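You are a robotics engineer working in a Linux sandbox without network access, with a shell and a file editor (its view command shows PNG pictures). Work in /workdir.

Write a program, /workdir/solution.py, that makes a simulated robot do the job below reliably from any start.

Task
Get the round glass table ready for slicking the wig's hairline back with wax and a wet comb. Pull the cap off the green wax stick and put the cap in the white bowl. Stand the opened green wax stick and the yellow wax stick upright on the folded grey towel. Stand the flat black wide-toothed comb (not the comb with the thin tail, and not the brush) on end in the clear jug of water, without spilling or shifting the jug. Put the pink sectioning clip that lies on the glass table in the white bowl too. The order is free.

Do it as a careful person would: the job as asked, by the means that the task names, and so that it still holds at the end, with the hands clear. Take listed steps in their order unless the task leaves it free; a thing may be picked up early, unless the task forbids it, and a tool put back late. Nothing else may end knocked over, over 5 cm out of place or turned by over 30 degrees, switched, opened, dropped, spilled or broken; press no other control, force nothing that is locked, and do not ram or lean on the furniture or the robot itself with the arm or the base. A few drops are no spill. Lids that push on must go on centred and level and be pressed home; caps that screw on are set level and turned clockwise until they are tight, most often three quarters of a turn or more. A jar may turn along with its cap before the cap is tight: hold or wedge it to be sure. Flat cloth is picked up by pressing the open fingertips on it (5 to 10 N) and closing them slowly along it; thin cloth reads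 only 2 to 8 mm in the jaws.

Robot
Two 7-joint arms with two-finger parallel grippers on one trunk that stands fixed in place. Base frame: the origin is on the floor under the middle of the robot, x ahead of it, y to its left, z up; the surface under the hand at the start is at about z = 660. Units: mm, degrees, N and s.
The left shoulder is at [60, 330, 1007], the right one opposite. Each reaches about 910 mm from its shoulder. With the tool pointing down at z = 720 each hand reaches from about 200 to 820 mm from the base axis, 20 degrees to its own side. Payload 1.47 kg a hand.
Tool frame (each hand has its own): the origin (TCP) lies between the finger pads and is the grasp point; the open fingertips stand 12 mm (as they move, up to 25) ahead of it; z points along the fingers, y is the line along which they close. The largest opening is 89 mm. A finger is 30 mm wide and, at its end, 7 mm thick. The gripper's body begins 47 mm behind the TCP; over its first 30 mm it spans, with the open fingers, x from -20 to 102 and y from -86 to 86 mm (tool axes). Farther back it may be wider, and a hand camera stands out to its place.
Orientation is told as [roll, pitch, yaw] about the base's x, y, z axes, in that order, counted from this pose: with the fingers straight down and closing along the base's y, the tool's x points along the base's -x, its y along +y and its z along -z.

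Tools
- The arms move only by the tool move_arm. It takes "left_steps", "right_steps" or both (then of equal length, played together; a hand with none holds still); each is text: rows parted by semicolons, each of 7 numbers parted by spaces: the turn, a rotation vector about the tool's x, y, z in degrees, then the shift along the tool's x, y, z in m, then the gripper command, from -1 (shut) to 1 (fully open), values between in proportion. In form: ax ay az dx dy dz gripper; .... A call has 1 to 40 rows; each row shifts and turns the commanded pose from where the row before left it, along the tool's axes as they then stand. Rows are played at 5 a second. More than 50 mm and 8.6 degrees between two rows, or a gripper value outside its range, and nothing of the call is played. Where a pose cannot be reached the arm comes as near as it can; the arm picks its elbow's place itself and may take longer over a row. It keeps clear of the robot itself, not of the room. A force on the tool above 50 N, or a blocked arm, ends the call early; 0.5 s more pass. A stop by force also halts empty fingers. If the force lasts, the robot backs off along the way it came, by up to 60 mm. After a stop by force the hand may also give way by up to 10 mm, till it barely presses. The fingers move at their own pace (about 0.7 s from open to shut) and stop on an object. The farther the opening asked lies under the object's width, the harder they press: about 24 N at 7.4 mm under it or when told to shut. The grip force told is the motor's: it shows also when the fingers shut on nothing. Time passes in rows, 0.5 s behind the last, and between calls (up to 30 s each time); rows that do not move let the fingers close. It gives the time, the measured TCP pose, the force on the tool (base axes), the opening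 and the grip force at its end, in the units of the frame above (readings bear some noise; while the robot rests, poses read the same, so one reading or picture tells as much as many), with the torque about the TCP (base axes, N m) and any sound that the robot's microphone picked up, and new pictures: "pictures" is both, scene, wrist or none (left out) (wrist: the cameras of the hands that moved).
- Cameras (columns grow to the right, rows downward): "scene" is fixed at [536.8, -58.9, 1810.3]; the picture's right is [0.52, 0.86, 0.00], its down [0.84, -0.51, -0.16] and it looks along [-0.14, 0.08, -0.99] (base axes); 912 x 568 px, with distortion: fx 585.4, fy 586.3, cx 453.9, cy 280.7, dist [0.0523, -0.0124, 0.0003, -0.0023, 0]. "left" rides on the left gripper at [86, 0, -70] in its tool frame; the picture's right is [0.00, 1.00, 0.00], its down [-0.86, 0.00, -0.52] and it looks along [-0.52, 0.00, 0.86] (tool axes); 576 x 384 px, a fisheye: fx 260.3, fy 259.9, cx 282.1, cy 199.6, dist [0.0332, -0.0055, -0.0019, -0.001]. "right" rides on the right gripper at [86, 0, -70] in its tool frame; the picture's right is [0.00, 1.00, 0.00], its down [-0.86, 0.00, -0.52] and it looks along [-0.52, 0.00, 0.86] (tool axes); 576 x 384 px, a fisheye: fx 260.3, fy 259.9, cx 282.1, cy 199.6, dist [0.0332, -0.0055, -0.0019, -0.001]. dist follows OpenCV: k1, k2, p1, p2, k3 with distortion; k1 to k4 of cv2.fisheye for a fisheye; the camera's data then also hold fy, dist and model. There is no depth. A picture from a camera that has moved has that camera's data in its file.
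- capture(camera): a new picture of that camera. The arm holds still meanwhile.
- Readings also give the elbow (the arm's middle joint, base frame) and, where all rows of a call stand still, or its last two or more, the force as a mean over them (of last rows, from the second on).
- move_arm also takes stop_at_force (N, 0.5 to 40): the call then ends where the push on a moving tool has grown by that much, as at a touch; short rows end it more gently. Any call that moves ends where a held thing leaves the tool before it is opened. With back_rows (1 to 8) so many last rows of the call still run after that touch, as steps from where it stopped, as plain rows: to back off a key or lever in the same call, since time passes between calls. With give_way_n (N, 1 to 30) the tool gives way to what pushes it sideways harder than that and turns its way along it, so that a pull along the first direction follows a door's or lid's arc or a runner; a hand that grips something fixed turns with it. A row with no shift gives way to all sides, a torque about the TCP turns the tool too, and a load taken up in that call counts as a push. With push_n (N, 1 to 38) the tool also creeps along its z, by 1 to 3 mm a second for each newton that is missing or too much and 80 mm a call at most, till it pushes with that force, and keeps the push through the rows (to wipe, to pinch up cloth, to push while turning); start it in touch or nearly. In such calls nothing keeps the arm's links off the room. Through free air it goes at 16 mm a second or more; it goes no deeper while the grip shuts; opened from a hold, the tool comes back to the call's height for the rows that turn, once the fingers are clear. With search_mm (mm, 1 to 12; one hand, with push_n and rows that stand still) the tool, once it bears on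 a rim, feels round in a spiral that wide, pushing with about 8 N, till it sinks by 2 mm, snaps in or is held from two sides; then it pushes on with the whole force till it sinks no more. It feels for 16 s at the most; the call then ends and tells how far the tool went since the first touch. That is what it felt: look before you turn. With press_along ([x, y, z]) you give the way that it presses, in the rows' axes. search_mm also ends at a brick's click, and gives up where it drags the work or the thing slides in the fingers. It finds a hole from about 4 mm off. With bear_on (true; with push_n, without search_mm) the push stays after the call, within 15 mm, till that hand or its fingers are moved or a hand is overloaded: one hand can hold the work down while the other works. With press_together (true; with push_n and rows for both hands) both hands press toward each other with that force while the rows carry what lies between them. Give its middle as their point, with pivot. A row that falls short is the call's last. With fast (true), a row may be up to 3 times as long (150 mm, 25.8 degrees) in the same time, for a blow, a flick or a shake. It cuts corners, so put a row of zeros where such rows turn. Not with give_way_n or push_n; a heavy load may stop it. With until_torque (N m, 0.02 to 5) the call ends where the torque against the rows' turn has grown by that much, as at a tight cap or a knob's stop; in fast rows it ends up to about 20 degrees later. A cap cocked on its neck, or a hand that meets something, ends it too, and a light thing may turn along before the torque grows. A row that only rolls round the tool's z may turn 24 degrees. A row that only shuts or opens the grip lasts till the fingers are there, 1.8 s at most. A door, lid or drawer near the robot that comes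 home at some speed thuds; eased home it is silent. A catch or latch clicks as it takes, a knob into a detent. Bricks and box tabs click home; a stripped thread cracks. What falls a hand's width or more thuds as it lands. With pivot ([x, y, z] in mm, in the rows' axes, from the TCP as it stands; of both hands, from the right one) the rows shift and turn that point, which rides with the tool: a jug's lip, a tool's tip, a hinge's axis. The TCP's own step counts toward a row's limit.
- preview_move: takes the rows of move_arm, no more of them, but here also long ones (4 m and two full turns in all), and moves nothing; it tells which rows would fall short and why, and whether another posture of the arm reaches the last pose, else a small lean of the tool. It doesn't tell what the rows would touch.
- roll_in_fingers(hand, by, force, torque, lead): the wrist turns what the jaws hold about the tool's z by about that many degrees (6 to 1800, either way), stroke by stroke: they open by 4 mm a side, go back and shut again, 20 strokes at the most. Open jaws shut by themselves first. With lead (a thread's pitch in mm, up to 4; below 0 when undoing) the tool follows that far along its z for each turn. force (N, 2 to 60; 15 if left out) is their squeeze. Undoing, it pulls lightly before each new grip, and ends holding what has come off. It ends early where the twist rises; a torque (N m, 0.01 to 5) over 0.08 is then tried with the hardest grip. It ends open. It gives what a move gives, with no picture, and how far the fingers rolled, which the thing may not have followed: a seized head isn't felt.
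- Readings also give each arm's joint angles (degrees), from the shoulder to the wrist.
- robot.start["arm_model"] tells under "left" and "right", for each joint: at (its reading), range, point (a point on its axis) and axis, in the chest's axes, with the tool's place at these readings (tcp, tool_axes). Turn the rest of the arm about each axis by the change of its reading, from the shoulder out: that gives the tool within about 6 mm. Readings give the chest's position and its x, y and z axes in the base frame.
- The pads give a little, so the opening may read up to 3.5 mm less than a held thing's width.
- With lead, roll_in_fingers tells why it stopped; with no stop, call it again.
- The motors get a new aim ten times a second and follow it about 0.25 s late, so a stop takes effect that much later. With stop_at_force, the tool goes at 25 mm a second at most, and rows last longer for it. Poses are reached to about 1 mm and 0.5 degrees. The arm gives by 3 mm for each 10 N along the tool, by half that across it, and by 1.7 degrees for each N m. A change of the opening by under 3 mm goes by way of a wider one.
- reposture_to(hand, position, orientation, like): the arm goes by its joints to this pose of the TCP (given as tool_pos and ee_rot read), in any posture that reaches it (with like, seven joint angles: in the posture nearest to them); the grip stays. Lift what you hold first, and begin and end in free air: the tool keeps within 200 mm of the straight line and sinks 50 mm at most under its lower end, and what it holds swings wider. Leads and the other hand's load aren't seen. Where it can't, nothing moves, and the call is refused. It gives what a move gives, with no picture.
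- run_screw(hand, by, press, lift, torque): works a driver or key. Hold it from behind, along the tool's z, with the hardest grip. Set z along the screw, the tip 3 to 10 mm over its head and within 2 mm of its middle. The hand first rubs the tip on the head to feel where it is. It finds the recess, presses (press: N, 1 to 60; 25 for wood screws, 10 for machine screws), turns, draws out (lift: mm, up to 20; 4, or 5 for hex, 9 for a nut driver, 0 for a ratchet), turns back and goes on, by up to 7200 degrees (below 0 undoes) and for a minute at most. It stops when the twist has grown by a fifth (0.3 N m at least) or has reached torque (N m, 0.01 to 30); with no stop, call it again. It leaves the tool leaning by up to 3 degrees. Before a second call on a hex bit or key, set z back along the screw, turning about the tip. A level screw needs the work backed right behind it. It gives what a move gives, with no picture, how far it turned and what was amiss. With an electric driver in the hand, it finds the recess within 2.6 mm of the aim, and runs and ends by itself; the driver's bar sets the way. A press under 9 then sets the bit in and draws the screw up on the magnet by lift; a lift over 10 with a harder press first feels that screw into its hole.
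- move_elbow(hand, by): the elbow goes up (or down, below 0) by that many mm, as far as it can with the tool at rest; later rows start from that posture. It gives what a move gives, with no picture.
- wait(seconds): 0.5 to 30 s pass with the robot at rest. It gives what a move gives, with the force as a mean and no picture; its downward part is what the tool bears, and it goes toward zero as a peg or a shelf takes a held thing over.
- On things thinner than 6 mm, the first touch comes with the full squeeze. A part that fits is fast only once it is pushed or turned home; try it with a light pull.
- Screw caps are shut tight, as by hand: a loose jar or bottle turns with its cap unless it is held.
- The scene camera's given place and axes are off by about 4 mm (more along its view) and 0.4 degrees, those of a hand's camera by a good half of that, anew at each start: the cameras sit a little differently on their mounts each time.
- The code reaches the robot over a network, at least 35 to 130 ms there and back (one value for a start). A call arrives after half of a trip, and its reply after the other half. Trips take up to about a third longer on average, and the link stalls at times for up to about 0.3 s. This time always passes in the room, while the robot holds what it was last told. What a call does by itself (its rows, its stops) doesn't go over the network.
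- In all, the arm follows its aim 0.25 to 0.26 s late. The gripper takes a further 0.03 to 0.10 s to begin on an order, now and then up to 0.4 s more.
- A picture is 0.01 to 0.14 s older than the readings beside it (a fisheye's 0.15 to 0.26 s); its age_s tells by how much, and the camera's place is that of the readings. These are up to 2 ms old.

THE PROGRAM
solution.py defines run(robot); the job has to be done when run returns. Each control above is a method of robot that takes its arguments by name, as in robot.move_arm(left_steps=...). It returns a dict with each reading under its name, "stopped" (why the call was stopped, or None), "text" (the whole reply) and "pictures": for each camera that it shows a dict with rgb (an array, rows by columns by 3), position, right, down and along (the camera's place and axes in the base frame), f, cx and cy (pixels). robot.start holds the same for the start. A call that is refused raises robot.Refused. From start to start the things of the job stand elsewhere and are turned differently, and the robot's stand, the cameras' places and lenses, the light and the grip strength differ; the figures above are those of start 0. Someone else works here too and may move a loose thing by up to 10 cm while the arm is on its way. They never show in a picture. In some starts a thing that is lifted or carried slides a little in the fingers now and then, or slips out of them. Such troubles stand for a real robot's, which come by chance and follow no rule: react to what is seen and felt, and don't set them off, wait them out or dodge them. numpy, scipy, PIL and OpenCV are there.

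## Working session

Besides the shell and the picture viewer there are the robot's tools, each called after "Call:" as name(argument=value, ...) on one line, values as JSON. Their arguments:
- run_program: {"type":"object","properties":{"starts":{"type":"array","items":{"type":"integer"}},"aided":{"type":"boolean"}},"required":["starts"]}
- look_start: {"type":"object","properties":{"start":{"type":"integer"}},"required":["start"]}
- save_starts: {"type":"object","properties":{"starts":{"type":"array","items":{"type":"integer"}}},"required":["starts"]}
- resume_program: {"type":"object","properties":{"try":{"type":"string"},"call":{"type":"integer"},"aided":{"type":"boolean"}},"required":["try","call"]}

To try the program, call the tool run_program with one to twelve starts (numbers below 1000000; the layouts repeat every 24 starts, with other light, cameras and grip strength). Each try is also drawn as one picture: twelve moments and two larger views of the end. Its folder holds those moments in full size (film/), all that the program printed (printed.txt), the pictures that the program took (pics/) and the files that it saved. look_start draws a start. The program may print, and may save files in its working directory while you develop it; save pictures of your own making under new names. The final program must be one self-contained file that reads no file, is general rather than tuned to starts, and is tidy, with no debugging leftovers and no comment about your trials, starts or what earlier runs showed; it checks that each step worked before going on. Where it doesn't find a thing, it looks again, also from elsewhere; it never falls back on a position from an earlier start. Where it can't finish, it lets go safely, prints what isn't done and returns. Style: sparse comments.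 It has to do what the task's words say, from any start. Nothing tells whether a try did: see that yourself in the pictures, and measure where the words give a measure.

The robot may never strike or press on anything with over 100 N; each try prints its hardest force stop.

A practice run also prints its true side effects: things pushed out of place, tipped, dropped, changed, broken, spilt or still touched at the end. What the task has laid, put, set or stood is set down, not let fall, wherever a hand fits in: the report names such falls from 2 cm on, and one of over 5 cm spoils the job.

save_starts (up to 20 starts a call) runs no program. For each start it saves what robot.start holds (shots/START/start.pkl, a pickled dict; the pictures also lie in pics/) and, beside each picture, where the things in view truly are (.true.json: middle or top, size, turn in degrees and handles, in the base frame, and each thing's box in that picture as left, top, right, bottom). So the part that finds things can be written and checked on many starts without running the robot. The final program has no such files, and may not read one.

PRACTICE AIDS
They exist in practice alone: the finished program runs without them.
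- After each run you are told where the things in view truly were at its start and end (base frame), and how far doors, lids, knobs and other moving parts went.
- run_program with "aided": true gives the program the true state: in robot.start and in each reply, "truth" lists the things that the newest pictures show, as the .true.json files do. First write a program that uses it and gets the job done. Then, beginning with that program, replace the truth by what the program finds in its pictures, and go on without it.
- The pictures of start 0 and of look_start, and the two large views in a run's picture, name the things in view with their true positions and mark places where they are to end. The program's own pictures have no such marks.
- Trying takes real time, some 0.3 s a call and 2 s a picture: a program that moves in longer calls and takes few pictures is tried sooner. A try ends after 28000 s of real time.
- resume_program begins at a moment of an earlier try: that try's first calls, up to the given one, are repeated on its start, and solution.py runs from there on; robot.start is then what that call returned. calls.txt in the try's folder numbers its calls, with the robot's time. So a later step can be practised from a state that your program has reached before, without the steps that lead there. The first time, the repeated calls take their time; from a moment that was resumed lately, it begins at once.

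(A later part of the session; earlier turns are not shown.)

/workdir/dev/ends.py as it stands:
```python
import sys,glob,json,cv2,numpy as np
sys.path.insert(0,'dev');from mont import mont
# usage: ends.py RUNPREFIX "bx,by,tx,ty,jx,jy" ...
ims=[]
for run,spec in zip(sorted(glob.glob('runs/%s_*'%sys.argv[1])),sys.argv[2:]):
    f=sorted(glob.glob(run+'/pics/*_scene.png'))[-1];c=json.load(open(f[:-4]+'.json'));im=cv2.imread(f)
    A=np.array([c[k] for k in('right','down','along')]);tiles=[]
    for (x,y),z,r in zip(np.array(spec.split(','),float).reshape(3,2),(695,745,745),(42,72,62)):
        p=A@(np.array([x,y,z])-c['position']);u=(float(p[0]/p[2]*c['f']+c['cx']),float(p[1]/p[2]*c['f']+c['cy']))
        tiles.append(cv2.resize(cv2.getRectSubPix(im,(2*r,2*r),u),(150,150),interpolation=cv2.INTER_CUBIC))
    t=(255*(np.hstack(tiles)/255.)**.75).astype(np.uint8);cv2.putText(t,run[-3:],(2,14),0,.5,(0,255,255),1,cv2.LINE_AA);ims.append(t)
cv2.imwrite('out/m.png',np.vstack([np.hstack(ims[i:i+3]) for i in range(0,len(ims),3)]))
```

View /workdir/out/m.png

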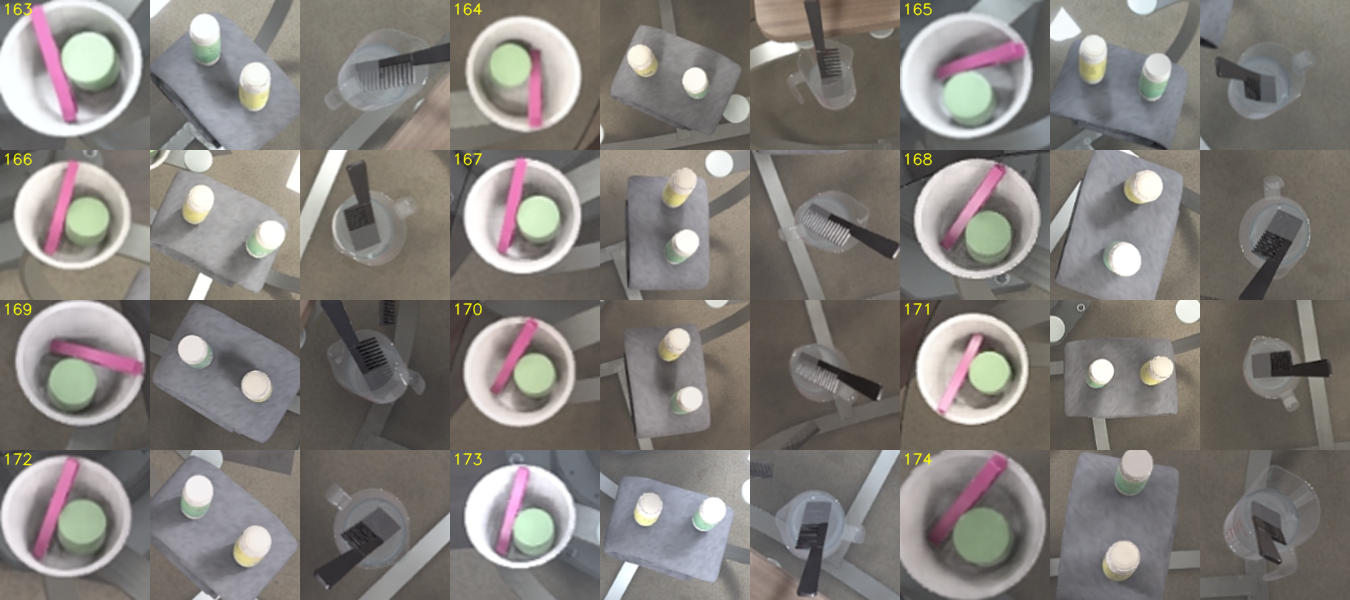

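Call:
run_program(starts=[175,176,177,178,179,180,181,182,183,184,185,186])

```text
start 175: the program ran to its end; ended at 344 s after 216 calls; force stops 0; side effects: none; picture: runs/035_start175/film.png
truly, at the start (base frame, mm): green hair wax stick middle [510.0, -100.0, 718.0], turned 90.0 degrees; tint bowl middle [323.0, -127.0, 689.0], turned 85.0 degrees; folded hand towel middle [454.0, 216.0, 687.0], turned -169.0 degrees; yellow hair wax stick middle [727.0, -177.0, 718.0], turned 68.0 degrees; wide-tooth comb middle [222.0, 167.0, 663.0], turned 71.0 degrees; water jug middle [668.0, -4.0, 717.0], turned 129.0 degrees; sectioning clip middle [555.0, -239.0, 665.0], turned 172.0 degrees; foam mousse pump middle [351.0, 450.0, 821.0], slid to -0.0 (shut 0.0, open 13.0); wax stick cap middle [510.0, -100.0, 766.0], turned 90.0 degrees; foam mousse bottle middle [350.0, 450.0, 733.0], turned 90.0 degrees; green wax stick twist base middle [510.0, -100.0, 666.0], turned to -0.0 degrees (shut 0.0, open 540.0)
truly, at the end (base frame, mm): green hair wax stick middle [401.0, 211.0, 774.0], turned 59.0 degrees; tint bowl middle [323.0, -128.0, 689.0], turned 85.0 degrees; folded hand towel middle [454.0, 216.0, 687.0], turned -169.0 degrees; yellow hair wax stick middle [507.0, 231.0, 774.0], turned 52.0 degrees; wide-tooth comb middle [692.0, 9.0, 756.0], turned -129.0 degrees; water jug middle [668.0, -4.0, 717.0], turned 129.0 degrees; sectioning clip middle [304.0, -130.0, 696.0], turned -119.0 degrees; foam mousse pump middle [351.0, 450.0, 821.0], slid to -0.0 (shut 0.0, open 13.0); yellow stick wax middle [507.0, 231.0, 815.0], slid to 8.0 (shut 0.0, open 8.0); foam mousse bottle middle [350.0, 450.0, 733.0], turned 90.0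 degrees; green wax stick twist base middle [401.0, 211.0, 721.0], turned to 0.2 degrees (shut 0.0, open 540.0); yellow wax stick twist base middle [507.0, 231.0, 721.0], turned to 539.6 degrees (shut 0.0, open 540.0)
truly, parts that move: foam mousse pump slides from 0 (shut) to 13 (open) mm: -0 at the start, -0 to -0 on the way, -0 at the end; green wax stick twist base turns from 0 (shut) to 540 (open) degrees: -0 at the start, -0 to 0.2 on the way, 0.2 at the end; pink clip jaw turns from 0 (shut) to 28 (open) degrees: -0 at the start, -0 to -0 on the way, -0 at the end; yellow stick wax slides from 0 (shut) to 8 (open) mm: 8 at the start, 8 to 8 on the way, 8 at the end; yellow wax stick twist base turns from 0 (shut) to 540 (open) degrees: 540 at the start, 539.6 to 540 on the way, 539.6 at the end
Done.

start 176: the program ran to its end; ended at 346 s after 243 calls; force stops 0; side effects: none; picture: runs/035_start176/film.png
truly, at the start (base frame, mm): green hair wax stick middle [361.0, -361.0, 718.0], turned 45.0 degrees; tint bowl middle [226.0, -301.0, 689.0], turned -40.0 degrees; folded hand towel middle [488.0, -127.0, 687.0], turned 131.0 degrees; yellow hair wax stick middle [459.0, -569.0, 718.0], turned 23.0 degrees; wide-tooth comb middle [223.0, -29.0, 663.0], turned 51.0 degrees; water jug middle [715.0, -395.0, 717.0], turned 178.0 degrees; sectioning clip middle [530.0, -465.0, 665.0], turned 23.0 degrees; wax stick cap middle [361.0, -361.0, 766.0], turned 45.0 degrees; green wax stick twist base middle [361.0, -361.0, 666.0], turned to -0.0 degrees (shut 0.0, open 540.0); yellow stick wax middle [459.0, -569.0, 760.0], slid to 8.0 (shut 0.0, open 8.0); pink clip jaw middle [530.0, -465.0, 672.0], turned to -0.0 degrees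 (shut 0.0, open 28.0); yellow wax stick twist base middle [459.0, -569.0, 666.0], turned to 540.0 degrees (shut 0.0, open 540.0)
truly, at the end (base frame, mm): green hair wax stick middle [524.0, -169.0, 774.0], turned 104.0 degrees; tint bowl middle [227.0, -303.0, 689.0], turned -39.0 degrees; folded hand towel middle [488.0, -127.0, 687.0], turned 131.0 degrees; yellow hair wax stick middle [452.0, -82.0, 774.0], turned 93.0 degrees; wide-tooth comb middle [704.0, -412.0, 756.0], turned 36.0 degrees; water jug middle [715.0, -395.0, 717.0], turned 178.0 degrees; sectioning clip middle [210.0, -304.0, 695.0], turned -54.0 degrees; yellow stick wax middle [452.0, -82.0, 815.0], slid to 8.0 (shut 0.0, open 8.0); pink clip jaw middle [212.0, -306.0, 701.0], turned to -0.0 degrees (shut 0.0, open 28.0); wax stick cap middle [244.0, -298.0, 681.0], turned -31.0 degrees; foam mousse pump middle [637.0, 140.0, 821.0], slid to -0.0 (shut 0.0, open 13.0)
truly, parts that move: green wax stick twist base turns from 0 (shut) to 540 (open) degrees: -0 at the start, -0 to 1.3 on the way, 1.3 at the end; yellow stick wax slides from 0 (shut) to 8 (open) mm: 8 at the start, 8 to 8 on the way, 8 at the end; pink clip jaw turns from 0 (shut) to 28 (open) degrees: -0 at the start, -0 to -0 on the way, -0 at the end; yellow wax stick twist base turns from 0 (shut) to 540 (open) degrees: 540 at the start, 537.3 to 540 on the way, 537.3 at the end; foam mousse pump slides from 0 (shut) to 13 (open) mm: -0 at the start, -0 to -0 on the way, -0 at the end
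Looking again: the clip slipped out of the fingers.
Done.

start 177: the program ran to its end; ended at 329 s after 211 calls; force stops 0; side effects: none; picture: runs/035_start177/film.png
truly, at the start (base frame, mm): green hair wax stick middle [610.0, -150.0, 718.0], turned 90.0 degrees; tint bowl middle [469.0, -186.0, 689.0], turned 144.0 degrees; folded hand towel middle [515.0, 177.0, 687.0], turned 84.0 degrees; yellow hair wax stick middle [828.0, -227.0, 718.0], turned 68.0 degrees; wide-tooth comb middle [286.0, 83.0, 663.0], turned 132.0 degrees; water jug middle [700.0, 234.0, 717.0], turned -68.0 degrees; sectioning clip middle [655.0, -211.0, 665.0], turned 15.0 degrees; wax stick cap middle [610.0, -150.0, 766.0], turned 90.0 degrees; foam mousse pump middle [451.0, 400.0, 821.0], slid to -0.0 (shut 0.0, open 13.0); pink clip jaw middle [655.0, -211.0, 672.0], turned to -0.0 degrees (shut 0.0, open 28.0); yellow stick wax middle [828.0, -227.0, 760.0], slid to 8.0 (shut 0.0, open 8.0); green wax stick twist base middle [610.0, -150.0, 666.0], turned to -0.0 degrees (shut 0.0, open 540.0); foam mousse bottle middle [450.0, 400.0, 733.0], turned 90.0 degrees; yellow wax stick twist base middle [828.0, -227.0, 666.0], turned to 540.0 degrees (shut 0.0, open 540.0)
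truly, at the end (base frame, mm): green hair wax stick middle [507.0, 122.0, 774.0], turned 147.0 degrees; tint bowl middle [471.0, -186.0, 689.0], turned 144.0 degrees; folded hand towel middle [515.0, 177.0, 687.0], turned 84.0 degrees; yellow hair wax stick middle [519.0, 227.0, 774.0], turned 133.0 degrees; wide-tooth comb middle [702.0, 271.0, 754.0], turned -103.0 degrees; water jug middle [700.0, 234.0, 717.0], turned -68.0 degrees; sectioning clip middle [450.0, -201.0, 697.0], turned 162.0 degrees; foam mousse pump middle [451.0, 400.0, 821.0], slid to -0.0 (shut 0.0, open 13.0); yellow stick wax middle [519.0, 227.0, 815.0], slid to 8.0 (shut 0.0, open 8.0); foam mousse bottle middle [450.0, 400.0, 733.0], turned 90.0 degrees; pink clip jaw middle [454.0, -201.0, 702.0], turned to -0.0 degrees (shut 0.0, open 28.0)
truly, parts that move: foam mousse pump slides from 0 (shut) to 13 (open) mm: -0 at the start, -0 to -0 on the way, -0 at the end; pink clip jaw turns from 0 (shut) to 28 (open) degrees: -0 at the start, -0 to 0.3 on the way, -0 at the end; yellow stick wax slides from 0 (shut) to 8 (open) mm: 8 at the start, 8 to 8 on the way, 8 at the end; green wax stick twist base turns from 0 (shut) to 540 (open) degrees: -0 at the start, -0 to 0.3 on the way, 0.1 at the end; yellow wax stick twist base turns from 0 (shut) to 540 (open) degrees: 540 at the start, 539.9 to 540 on the way, 539.9 at the end
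Looking again: the clip is not where it was.
Done.

start 178: the program ran to its end; ended at 329 s after 219 calls; force stops 0; side effects: none; picture: runs/035_start178/film.png
truly, at the start (base frame, mm): green hair wax stick middle [467.0, -113.0, 718.0], turned 45.0 degrees; tint bowl middle [317.0, -29.0, 689.0], turned 47.0 degrees; folded hand towel middle [627.0, 148.0, 687.0], turned 66.0 degrees; yellow hair wax stick middle [565.0, -322.0, 718.0], turned 23.0 degrees; wide-tooth comb middle [418.0, 299.0, 663.0], turned -62.0 degrees; water jug middle [764.0, -60.0, 717.0], turned -167.0 degrees; sectioning clip middle [536.0, -44.0, 665.0], turned 131.0 degrees; wax stick cap middle [467.0, -113.0, 766.0], turned 45.0 degrees; yellow stick wax middle [565.0, -322.0, 760.0], slid to 8.0 (shut 0.0, open 8.0); pink clip jaw middle [537.0, -44.0, 672.0], turned to -0.0 degrees (shut 0.0, open 28.0); green wax stick twist base middle [467.0, -113.0, 666.0], turned to -0.0 degrees (shut 0.0, open 540.0); yellow wax stick twist base middle [565.0, -322.0, 666.0], turned to 540.0 degrees (shut 0.0, open 540.0); foam mousse pump middle [744.0, 388.0, 821.0], slid to -0.0 (shut 0.0, open 13.0)
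truly, at the end (base frame, mm): green hair wax stick middle [659.0, 219.0, 774.0], turned -89.0 degrees; tint bowl middle [315.0, -31.0, 689.0], turned 47.0 degrees; folded hand towel middle [627.0, 148.0, 687.0], turned 66.0 degrees; yellow hair wax stick middle [606.0, 108.0, 774.0], turned -37.0 degrees; wide-tooth comb middle [748.0, -65.0, 756.0], turned 14.0 degrees; water jug middle [764.0, -60.0, 717.0], turned -167.0 degrees; sectioning clip middle [331.0, -42.0, 696.0], turned -165.0 degrees
truly, parts that move: yellow stick wax slides from 0 (shut) to 8 (open) mm: 8 at the start, 8 to 8 on the way, 8 at the end; pink clip jaw turns from 0 (shut) to 28 (open) degrees: -0 at the start, -0 to -0 on the way, -0 at the end; green wax stick twist base turns from 0 (shut) to 540 (open) degrees: -0 at the start, -0 to 0.7 on the way, 0.7 at the end; yellow wax stick twist base turns from 0 (shut) to 540 (open) degrees: 540 at the start, 539.3 to 540 on the way, 539.3 at the end; foam mousse pump slides from 0 (shut) to 13 (open) mm: -0 at the start, -0 to -0 on the way, -0 at the end
Looking again: the fingers missed the clip.
Done.

start 179: the program ran to its end; ended at 320 s after 213 calls; force stops 0; side effects: none; picture: runs/035_start179/film.png
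truly, at the start (base frame, mm): green hair wax stick middle [510.0, -100.0, 718.0], turned 90.0 degrees; tint bowl middle [385.0, -125.0, 689.0], turned -90.0 degrees; folded hand towel middle [430.0, 130.0, 687.0], turned 90.0 degrees; yellow hair wax stick middle [727.0, -177.0, 718.0], turned 68.0 degrees; wide-tooth comb middle [236.0, 298.0, 663.0], turned 52.0 degrees; water jug middle [629.0, 196.0, 717.0], turned 52.0 degrees; sectioning clip middle [518.0, -201.0, 665.0], turned -154.0 degrees; foam mousse pump middle [351.0, 450.0, 821.0], slid to -0.0 (shut 0.0, open 13.0); wax stick cap middle [510.0, -100.0, 766.0], turned 90.0 degrees; foam mousse bottle middle [350.0, 450.0, 733.0], turned 90.0 degrees; pink clip jaw middle [518.0, -200.0, 672.0], turned to -0.0 degrees (shut 0.0, open 28.0); green wax stick twist base middle [510.0, -100.0, 666.0], turned to -0.0 degrees (shut 0.0, open 540.0)
truly, at the end (base frame, mm): green hair wax stick middle [433.0, 80.0, 774.0], turned 60.0 degrees; tint bowl middle [387.0, -124.0, 689.0], turned -90.0 degrees; folded hand towel middle [430.0, 130.0, 687.0], turned 90.0 degrees; yellow hair wax stick middle [435.0, 189.0, 774.0], turned 174.0 degrees; wide-tooth comb middle [622.0, 160.0, 755.0], turned 89.0 degrees; water jug middle [629.0, 196.0, 717.0], turned 52.0 degrees; sectioning clip middle [375.0, -140.0, 695.0], turned -7.0 degrees; foam mousse pump middle [351.0, 450.0, 821.0], slid to -0.0 (shut 0.0, open 13.0); yellow stick wax middle [435.0, 189.0, 815.0], slid to 8.0 (shut 0.0, open 8.0); foam mousse bottle middle [350.0, 450.0, 733.0], turned 90.0 degrees; yellow wax stick twist base middle [435.0, 189.0, 721.0], turned to 539.8 degrees (shut 0.0, open 540.0)
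truly, parts that move: foam mousse pump slides from 0 (shut) to 13 (open) mm: -0 at the start, -0 to -0 on the way, -0 at the end; pink clip jaw turns from 0 (shut) to 28 (open) degrees: -0 at the start, -0 to -0 on the way, -0 at the end; green wax stick twist base turns from 0 (shut) to 540 (open) degrees: -0 at the start, -0 to -0 on the way, 0 at the end; yellow stick wax slides from 0 (shut) to 8 (open) mm: 8 at the start, 8 to 8 on the way, 8 at the end; yellow wax stick twist base turns from 0 (shut) to 540 (open) degrees: 540 at the start, 539.8 to 540 on the way, 539.8 at the end
Done.

start 180: the program ran to its end; ended at 317 s after 209 calls; force stops 0; side effects: none; picture: runs/035_start180/film.png
truly, at the start (base frame, mm): green hair wax stick middle [467.0, -113.0, 718.0], turned 45.0 degrees; tint bowl middle [366.0, -38.0, 689.0], turned -48.0 degrees; folded hand towel middle [688.0, 242.0, 687.0], turned 134.0 degrees; yellow hair wax stick middle [565.0, -322.0, 718.0], turned 23.0 degrees; wide-tooth comb middle [477.0, 352.0, 663.0], turned -106.0 degrees; water jug middle [876.0, -5.0, 717.0], turned 70.0 degrees; sectioning clip middle [490.0, -246.0, 665.0], turned -137.0 degrees; yellow stick wax middle [565.0, -322.0, 760.0], slid to 8.0 (shut 0.0, open 8.0); wax stick cap middle [467.0, -113.0, 766.0], turned 45.0 degrees; pink clip jaw middle [491.0, -245.0, 672.0], turned to -0.0 degrees (shut 0.0, open 28.0); yellow wax stick twist base middle [565.0, -322.0, 666.0], turned to 540.0 degrees (shut 0.0, open 540.0); tail comb middle [714.0, -311.0, 662.0], turned 70.0 degrees; green wax stick twist base middle [467.0, -113.0, 666.0], turned to -0.0 degrees (shut 0.0, open 540.0); foam mousse pump middle [744.0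, 388.0, 821.0], slid to -0.0 (shut 0.0, open 13.0); hair lock middle [984.0, -276.0, 872.0]; hair lock middle [984.0, -304.0, 875.0]
truly, at the end (base frame, mm): green hair wax stick middle [651.0, 284.0, 774.0], turned 119.0 degrees; tint bowl middle [367.0, -37.0, 689.0], turned -48.0 degrees; folded hand towel middle [688.0, 242.0, 687.0], turned 134.0 degrees; yellow hair wax stick middle [728.0, 203.0, 774.0], turned 68.0 degrees; wide-tooth comb middle [846.0, -23.0, 756.0], turned 15.0 degrees; water jug middle [876.0, -5.0, 717.0], turned 70.0 degrees; sectioning clip middle [361.0, -59.0, 696.0], turned 13.0 degrees
truly, parts that move: yellow stick wax slides from 0 (shut) to 8 (open) mm: 8 at the start, 8 to 8 on the way, 8 at the end; pink clip jaw turns from 0 (shut) to 28 (open) degrees: -0 at the start, -0 to -0 on the way, -0 at the end; yellow wax stick twist base turns from 0 (shut) to 540 (open) degrees: 540 at the start, 539.5 to 540 on the way, 539.5 at the end; green wax stick twist base turns from 0 (shut) to 540 (open) degrees: -0 at the start, -0 to 0.6 on the way, 0.6 at the end; foam mousse pump slides from 0 (shut) to 13 (open) mm: -0 at the start, -0 to -0 on the way, -0 at the end
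Looking again: the comb is not where it was.
Done.

start 181: the program ran to its end; ended at 325 s after 213 calls; force stops 0; side effects: none; picture: runs/035_start181/film.png
truly, at the start (base frame, mm): green hair wax stick middle [510.0, -100.0, 718.0], turned 90.0 degrees; tint bowl middle [362.0, -79.0, 689.0], turned -18.0 degrees; folded hand towel middle [430.0, 198.0, 687.0], turned -153.0 degrees; yellow hair wax stick middle [727.0, -177.0, 718.0], turned 68.0 degrees; wide-tooth comb middle [225.0, 61.0, 663.0], turned 98.0 degrees; water jug middle [768.0, 184.0, 717.0], turned -135.0 degrees; sectioning clip middle [656.0, 13.0, 665.0], turned 170.0 degrees; wax stick cap middle [510.0, -100.0, 766.0], turned 90.0 degrees; yellow stick wax middle [727.0, -177.0, 760.0], slid to 8.0 (shut 0.0, open 8.0); foam mousse pump middle [351.0, 450.0, 821.0], slid to -0.0 (shut 0.0, open 13.0); green wax stick twist base middle [510.0, -100.0, 666.0], turned to -0.0 degrees (shut 0.0, open 540.0); yellow wax stick twist base middle [727.0, -177.0, 666.0], turned to 540.0 degrees (shut 0.0, open 540.0); foam mousse bottle middle [350.0, 450.0, 733.0], turned 90.0 degrees
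truly, at the end (base frame, mm): green hair wax stick middle [382.0, 176.0, 774.0], turned 93.0 degrees; tint bowl middle [362.0, -79.0, 689.0], turned -19.0 degrees; folded hand towel middle [430.0, 198.0, 687.0], turned -153.0 degrees; yellow hair wax stick middle [482.0, 230.0, 774.0], turned 98.0 degrees; wide-tooth comb middle [803.0, 193.0, 755.0], turned -176.0 degrees; water jug middle [768.0, 184.0, 717.0], turned -135.0 degrees; sectioning clip middle [342.0, -79.0, 696.0], turned -130.0 degrees; foam mousse pump middle [351.0, 450.0, 821.0], slid to -0.0 (shut 0.0, open 13.0); yellow stick wax middle [482.0, 230.0, 815.0], slid to 8.0 (shut 0.0, open 8.0); foam mousse bottle middle [350.0, 450.0, 733.0], turned 90.0 degrees; yellow wax stick twist base middle [482.0, 230.0, 721.0], turned to 539.6 degrees (shut 0.0, open 540.0); green wax stick twist base middle [382.0, 176.0, 721.0], turned to 1.0 degrees (shut 0.0, open 540.0)
truly, parts that move: yellow stick wax slides from 0 (shut) to 8 (open) mm: 8 at the start, 8 to 8 on the way, 8 at the end; foam mousse pump slides from 0 (shut) to 13 (open) mm: -0 at the start, -0 to -0 on the way, -0 at the end; green wax stick twist base turns from 0 (shut) to 540 (open) degrees: -0 at the start, -0 to 1 on the way, 1 at the end; yellow wax stick twist base turns from 0 (shut) to 540 (open) degrees: 540 at the start, 539.6 to 540 on the way, 539.6 at the end; pink clip jaw turns from 0 (shut) to 28 (open) degrees: -0 at the start, -0 to 0.4 on the way, -0 at the end
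Looking again: the clip is not where it was.
Done.

start 182: the program ran to its end; ended at 285 s after 191 calls; force stops 0; side effects: none; picture: runs/035_start182/film.png
truly, at the start (base frame, mm): green hair wax stick middle [560.0, -50.0, 718.0], turned 90.0 degrees; tint bowl middle [401.0, -73.0, 689.0], turned 91.0 degrees; folded hand towel middle [472.0, 223.0, 687.0], turned -109.0 degrees; yellow hair wax stick middle [777.0, -128.0, 718.0], turned 68.0 degrees; wide-tooth comb middle [247.0, 129.0, 663.0], turned 67.0 degrees; water jug middle [715.0, 136.0, 717.0], turned -172.0 degrees; sectioning clip middle [720.0, -5.0, 665.0], turned -155.0 degrees; wax stick cap middle [560.0, -50.0, 766.0], turned 90.0 degrees; foam mousse pump middle [401.0, 500.0, 821.0], slid to -0.0 (shut 0.0, open 13.0); green wax stick twist base middle [560.0, -50.0, 666.0], turned to -0.0 degrees (shut 0.0, open 540.0); foam mousse bottle middle [400.0, 500.0, 733.0], turned 90.0 degrees
truly, at the end (base frame, mm): green hair wax stick middle [518.0, 266.0, 774.0], turned -123.0 degrees; tint bowl middle [402.0, -74.0, 689.0], turned 91.0 degrees; folded hand towel middle [472.0, 223.0, 687.0], turned -109.0 degrees; yellow hair wax stick middle [454.0, 173.0, 774.0], turned 174.0 degrees; wide-tooth comb middle [718.0, 163.0, 756.0], turned -76.0 degrees; water jug middle [715.0, 136.0, 717.0], turned -172.0 degrees; sectioning clip middle [388.0, -87.0, 695.0], turned 177.0 degrees; foam mousse pump middle [401.0, 500.0, 821.0], slid to -0.0 (shut 0.0, open 13.0); yellow stick wax middle [454.0, 173.0, 815.0], slid to 8.0 (shut 0.0, open 8.0); foam mousse bottle middle [400.0, 500.0, 733.0], turned 90.0 degrees; green wax stick twist base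 middle [518.0, 266.0, 721.0], turned to 1.4 degrees (shut 0.0, open 540.0); yellow wax stick twist base middle [454.0, 173.0, 721.0], turned to 540.0 degrees (shut 0.0, open 540.0)
truly, parts that move: foam mousse pump slides from 0 (shut) to 13 (open) mm: -0 at the start, -0 to -0 on the way, -0 at the end; green wax stick twist base turns from 0 (shut) to 540 (open) degrees: -0 at the start, -0 to 1.4 on the way, 1.4 at the end; yellow stick wax slides from 0 (shut) to 8 (open) mm: 8 at the start, 8 to 8 on the way, 8 at the end; yellow wax stick twist base turns from 0 (shut) to 540 (open) degrees: 540 at the start, 539.8 to 540 on the way, 540 at the end; pink clip jaw turns from 0 (shut) to 28 (open) degrees: -0 at the start, -0 to -0 on the way, -0 at the end
Done.

start 183: the program ran to its end; ended at 289 s after 191 calls; force stops 0; side effects: none; picture: runs/035_start183/film.png
truly, at the start (base frame, mm): green hair wax stick middle [396.0, -113.0, 718.0], turned 45.0 degrees; tint bowl middle [332.0, 18.0, 689.0], turned 18.0 degrees; folded hand towel middle [540.0, 144.0, 687.0], turned 152.0 degrees; yellow hair wax stick middle [495.0, -322.0, 718.0], turned 23.0 degrees; wide-tooth comb middle [415.0, 374.0, 663.0], turned 77.0 degrees; water jug middle [719.0, -36.0, 717.0], turned 1.0 degrees; sectioning clip middle [358.0, -211.0, 665.0], turned 128.0 degrees; wax stick cap middle [396.0, -113.0, 766.0], turned 45.0 degrees; foam mousse pump middle [673.0, 388.0, 821.0], slid to -0.0 (shut 0.0, open 13.0); yellow stick wax middle [495.0, -322.0, 760.0], slid to 8.0 (shut 0.0, open 8.0); pink clip jaw middle [358.0, -211.0, 672.0], turned to -0.0 degrees (shut 0.0, open 28.0); green wax stick twist base middle [396.0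, -113.0, 666.0], turned to -0.0 degrees (shut 0.0, open 540.0); foam mousse bottle middle [672.0, 389.0, 733.0], turned 45.0 degrees
truly, at the end (base frame, mm): green hair wax stick middle [493.0, 177.0, 774.0], turned 75.0 degrees; tint bowl middle [332.0, 17.0, 689.0], turned 18.0 degrees; folded hand towel middle [540.0, 144.0, 687.0], turned 152.0 degrees; yellow hair wax stick middle [592.0, 121.0, 774.0], turned 128.0 degrees; wide-tooth comb middle [711.0, -62.0, 756.0], turned 95.0 degrees; water jug middle [719.0, -36.0, 717.0], turned 1.0 degrees; sectioning clip middle [343.0, -7.0, 697.0], turned 55.0 degrees; foam mousse pump middle [673.0, 388.0, 821.0], slid to -0.0 (shut 0.0, open 13.0); yellow stick wax middle [592.0, 121.0, 815.0], slid to 8.0 (shut 0.0, open 8.0); green wax stick twist base middle [493.0, 177.0, 721.0], turned to 0.0 degrees (shut 0.0, open 540.0)
truly, parts that move: foam mousse pump slides from 0 (shut) to 13 (open) mm: -0 at the start, -0 to -0 on the way, -0 at the end; yellow stick wax slides from 0 (shut) to 8 (open) mm: 8 at the start, 8 to 8 on the way, 8 at the end; pink clip jaw turns from 0 (shut) to 28 (open) degrees: -0 at the start, -0 to -0 on the way, -0 at the end; green wax stick twist base turns from 0 (shut) to 540 (open) degrees: -0 at the start, -0 to 0.1 on the way, 0 at the end; yellow wax stick twist base turns from 0 (shut) to 540 (open) degrees: 540 at the start, 540 to 540 on the way, 540 at the end
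Done.

start 184: the program ran to its end; ended at 366 s after 238 calls; force stops 0; side effects: none; picture: runs/035_start184/film.png
truly, at the start (base frame, mm): green hair wax stick middle [467.0, -113.0, 718.0], turned 45.0 degrees; tint bowl middle [333.0, -8.0, 689.0], turned -18.0 degrees; folded hand towel middle [703.0, 126.0, 687.0], turned 45.0 degrees; yellow hair wax stick middle [565.0, -322.0, 718.0], turned 23.0 degrees; wide-tooth comb middle [410.0, 311.0, 663.0], turned 131.0 degrees; water jug middle [872.0, -42.0, 717.0], turned 89.0 degrees; sectioning clip middle [399.0, -226.0, 665.0], turned -151.0 degrees; wax stick cap middle [467.0, -113.0, 766.0], turned 45.0 degrees; yellow stick wax middle [565.0, -322.0, 760.0], slid to 8.0 (shut 0.0, open 8.0); pink clip jaw middle [399.0, -226.0, 672.0], turned to -0.0 degrees (shut 0.0, open 28.0); green wax stick twist base middle [467.0, -113.0, 666.0], turned to -0.0 degrees (shut 0.0, open 540.0); yellow wax stick twist base middle [565.0, -322.0, 666.0], turned to 540.0 degrees (shut 0.0, open 540.0)
truly, at the end (base frame, mm): green hair wax stick middle [739.0, 165.0, 774.0], turned 45.0 degrees; tint bowl middle [334.0, -8.0, 689.0], turned -18.0 degrees; folded hand towel middle [703.0, 126.0, 687.0], turned 45.0 degrees; yellow hair wax stick middle [661.0, 90.0, 774.0], turned -23.0 degrees; wide-tooth comb middle [845.0, -53.0, 756.0], turned 2.0 degrees; water jug middle [872.0, -42.0, 717.0], turned 89.0 degrees; sectioning clip middle [316.0, -8.0, 695.0], turned -52.0 degrees
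truly, parts that move: yellow stick wax slides from 0 (shut) to 8 (open) mm: 8 at the start, 8 to 8 on the way, 8 at the end; pink clip jaw turns from 0 (shut) to 28 (open) degrees: -0 at the start, -0 to -0 on the way, -0 at the end; green wax stick twist base turns from 0 (shut) to 540 (open) degrees: -0 at the start, -0 to 0.4 on the way, 0 at the end; yellow wax stick twist base turns from 0 (shut) to 540 (open) degrees: 540 at the start, 540 to 540 on the way, 540 at the end; foam mousse pump slides from 0 (shut) to 13 (open) mm: -0 at the start, -0 to -0 on the way, -0 at the end
Looking again: the fingertips touched too early.
Looking again: the comb slipped out of the fingers.
Done.

start 185: the program ran to its end; ended at 278 s after 191 calls; force stops 0; side effects: none; picture: runs/035_start185/film.png
truly, at the start (base frame, mm): green hair wax stick middle [537.0, -113.0, 718.0], turned 45.0 degrees; tint bowl middle [427.0, -55.0, 689.0], turned -152.0 degrees; folded hand towel middle [745.0, 175.0, 687.0], turned 48.0 degrees; yellow hair wax stick middle [636.0, -322.0, 718.0], turned 23.0 degrees; wide-tooth comb middle [488.0, 251.0, 663.0], turned 136.0 degrees; water jug middle [860.0, 16.0, 717.0], turned -78.0 degrees; sectioning clip middle [551.0, 12.0, 665.0], turned 132.0 degrees; wax stick cap middle [537.0, -113.0, 766.0], turned 45.0 degrees; yellow stick wax middle [636.0, -322.0, 760.0], slid to 8.0 (shut 0.0, open 8.0); green wax stick twist base middle [537.0, -113.0, 666.0], turned to -0.0 degrees (shut 0.0, open 540.0)
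truly, at the end (base frame, mm): green hair wax stick middle [781.0, 215.0, 774.0], turned 29.0 degrees; tint bowl middle [428.0, -56.0, 689.0], turned -152.0 degrees; folded hand towel middle [745.0, 175.0, 687.0], turned 48.0 degrees; yellow hair wax stick middle [704.0, 133.0, 774.0], turned 8.0 degrees; wide-tooth comb middle [885.0, 29.0, 756.0], turned -172.0 degrees; water jug middle [860.0, 16.0, 717.0], turned -78.0 degrees; sectioning clip middle [426.0, -75.0, 695.0], turned 141.0 degrees
truly, parts that move: yellow stick wax slides from 0 (shut) to 8 (open) mm: 8 at the start, 8 to 8 on the way, 8 at the end; green wax stick twist base turns from 0 (shut) to 540 (open) degrees: -0 at the start, -0 to 0.7 on the way, 0.6 at the end; yellow wax stick twist base turns from 0 (shut) to 540 (open) degrees: 540 at the start, 539.8 to 540 on the way, 540 at the end; pink clip jaw turns from 0 (shut) to 28 (open) degrees: -0 at the start, -0 to -0 on the way, -0 at the end; foam mousse pump slides from 0 (shut) to 13 (open) mm: -0 at the start, -0 to -0 on the way, -0 at the end
Done.

start 186: the program ran to its end; ended at 281 s after 194 calls; force stops 0; side effects: none; picture: runs/035_start186/film.png
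truly, at the start (base frame, mm): green hair wax stick middle [560.0, -100.0, 718.0], turned 90.0 degrees; tint bowl middle [429.0, -129.0, 689.0], turned -89.0 degrees; folded hand towel middle [482.0, 217.0, 687.0], turned 13.0 degrees; yellow hair wax stick middle [777.0, -177.0, 718.0], turned 68.0 degrees; wide-tooth comb middle [244.0, 181.0, 663.0], turned 110.0 degrees; water jug middle [749.0, -8.0, 717.0], turned 106.0 degrees; sectioning clip middle [635.0, -166.0, 665.0], turned -16.0 degrees; wax stick cap middle [560.0, -100.0, 766.0], turned 90.0 degrees; foam mousse pump middle [401.0, 450.0, 821.0], slid to -0.0 (shut 0.0, open 13.0); pink clip jaw middle [635.0, -166.0, 672.0], turned to -0.0 degrees (shut 0.0, open 28.0); green wax stick twist base middle [560.0, -100.0, 666.0], turned to -0.0 degrees (shut 0.0, open 540.0); yellow stick wax middle [777.0, -177.0, 760.0], slid to 8.0 (shut 0.0, open 8.0); foam mousse bottle middle [400.0, 450.0, 733.0], turned 90.0 degrees; yellow wax stick twist base middle [777.0, -177.0, 666.0], turned to 540.0 degrees (shut 0.0, open 540.0)
truly, at the end (base frame, mm): green hair wax stick middle [533.0, 232.0, 774.0], turned 76.0 degrees; tint bowl middle [430.0, -128.0, 689.0], turned -90.0 degrees; folded hand towel middle [482.0, 217.0, 687.0], turned 13.0 degrees; yellow hair wax stick middle [426.0, 211.0, 774.0], turned 68.0 degrees; wide-tooth comb middle [777.0, -7.0, 756.0], turned -154.0 degrees; water jug middle [749.0, -8.0, 717.0], turned 106.0 degrees; sectioning clip middle [421.0, -99.0, 699.0], turned 156.0 degrees; foam mousse pump middle [401.0, 450.0, 821.0], slid to -0.0 (shut 0.0, open 13.0); yellow stick wax middle [426.0, 211.0, 815.0], slid to 8.0 (shut 0.0, open 8.0); foam mousse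 bottle middle [400.0, 450.0, 733.0], turned 90.0 degrees; yellow wax stick twist base middle [426.0, 211.0, 721.0], turned to 539.8 degrees (shut 0.0, open 540.0); green wax stick twist base middle [533.0, 232.0, 721.0], turned to 0.0 degrees (shut 0.0, open 540.0)
truly, parts that move: foam mousse pump slides from 0 (shut) to 13 (open) mm: -0 at the start, -0 to -0 on the way, -0 at the end; pink clip jaw turns from 0 (shut) to 28 (open) degrees: -0 at the start, -0 to 0.8 on the way, -0 at the end; green wax stick twist base turns from 0 (shut) to 540 (open) degrees: -0 at the start, -0 to -0 on the way, 0 at the end; yellow stick wax slides from 0 (shut) to 8 (open) mm: 8 at the start, 8 to 8 on the way, 8 at the end; yellow wax stick twist base turns from 0 (shut) to 540 (open) degrees: 540 at the start, 539.8 to 540 on the way, 539.8 at the end
Done.
```

```bash
cd /workdir; python dev/ends.py 035 323,-128,454,216,668,-4 227,-303,488,-127,715,-395 471,-186,515,177,700,234 315,-31,627,148,764,-60 387,-124,430,130,629,196 367,-37,688,242,876,-5 362,-79,430,198,768,184 402,-74,472,223,715,136 332,17,540,144,719,-36 334,-8,703,126,872,-42 428,-56,745,175,860,16 430,-128,482,217,749,-8; md5sum solution.py runs/035_start186/solution.py runs/034_start163/solution.py; grep -H "Looking" runs/03[45]_*/printed.txt | cut -c10-
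```

```text
6f7822390021bc1c0dc8327f858b779e  solution.py
6f7822390021bc1c0dc8327f858b779e  runs/035_start186/solution.py
6f7822390021bc1c0dc8327f858b779e  runs/034_start163/solution.py
start165/printed.txt:Looking again: the clip is not where it was.
start166/printed.txt:Looking again: the comb is not where it was.
start167/printed.txt:Looking again: the fingers missed the comb.
start174/printed.txt:Looking again: the comb was put on the table for another try.
start176/printed.txt:Looking again: the clip slipped out of the fingers.
start177/printed.txt:Looking again: the clip is not where it was.
start178/printed.txt:Looking again: the fingers missed the clip.
start180/printed.txt:Looking again: the comb is not where it was.
start181/printed.txt:Looking again: the clip is not where it was.
start184/printed.txt:Looking again: the fingertips touched too early.
start184/printed.txt:Looking again: the comb slipped out of the fingers.
```

View /workdir/out/m.png

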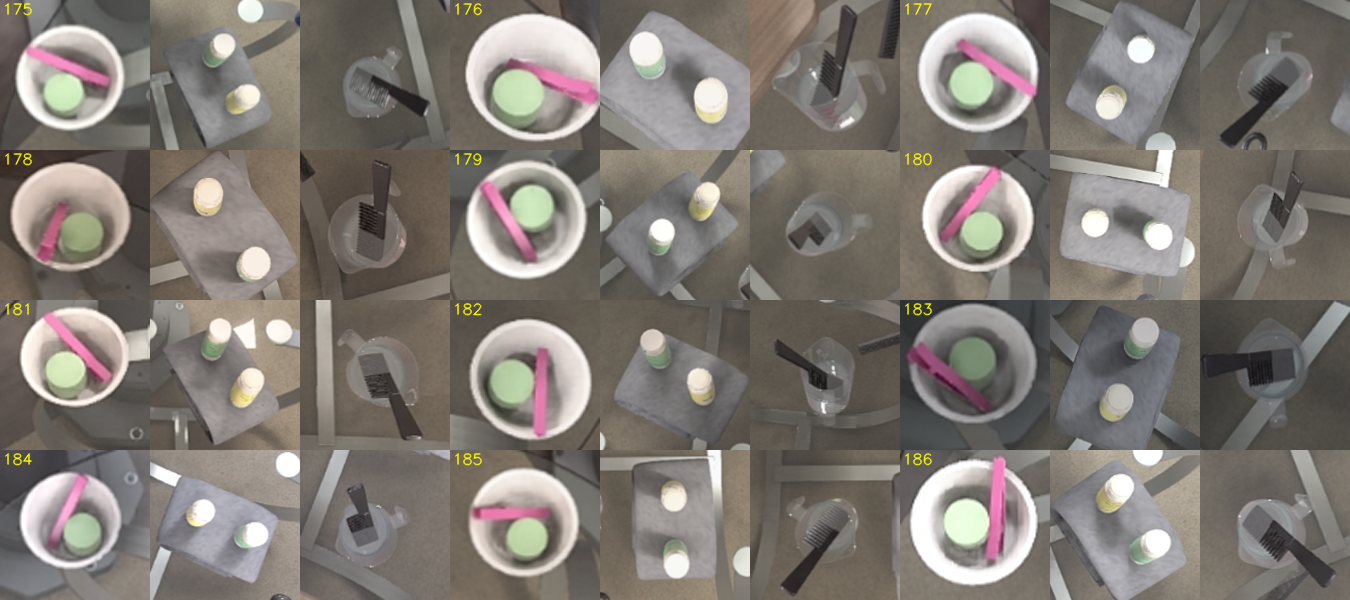

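```bash
cd /workdir && md5sum solution.py && wc -l solution.py && python3 -m py_compile solution.py && echo compiles
```

```text
6f7822390021bc1c0dc8327f858b779e  solution.py
1656 solution.py
compiles
```

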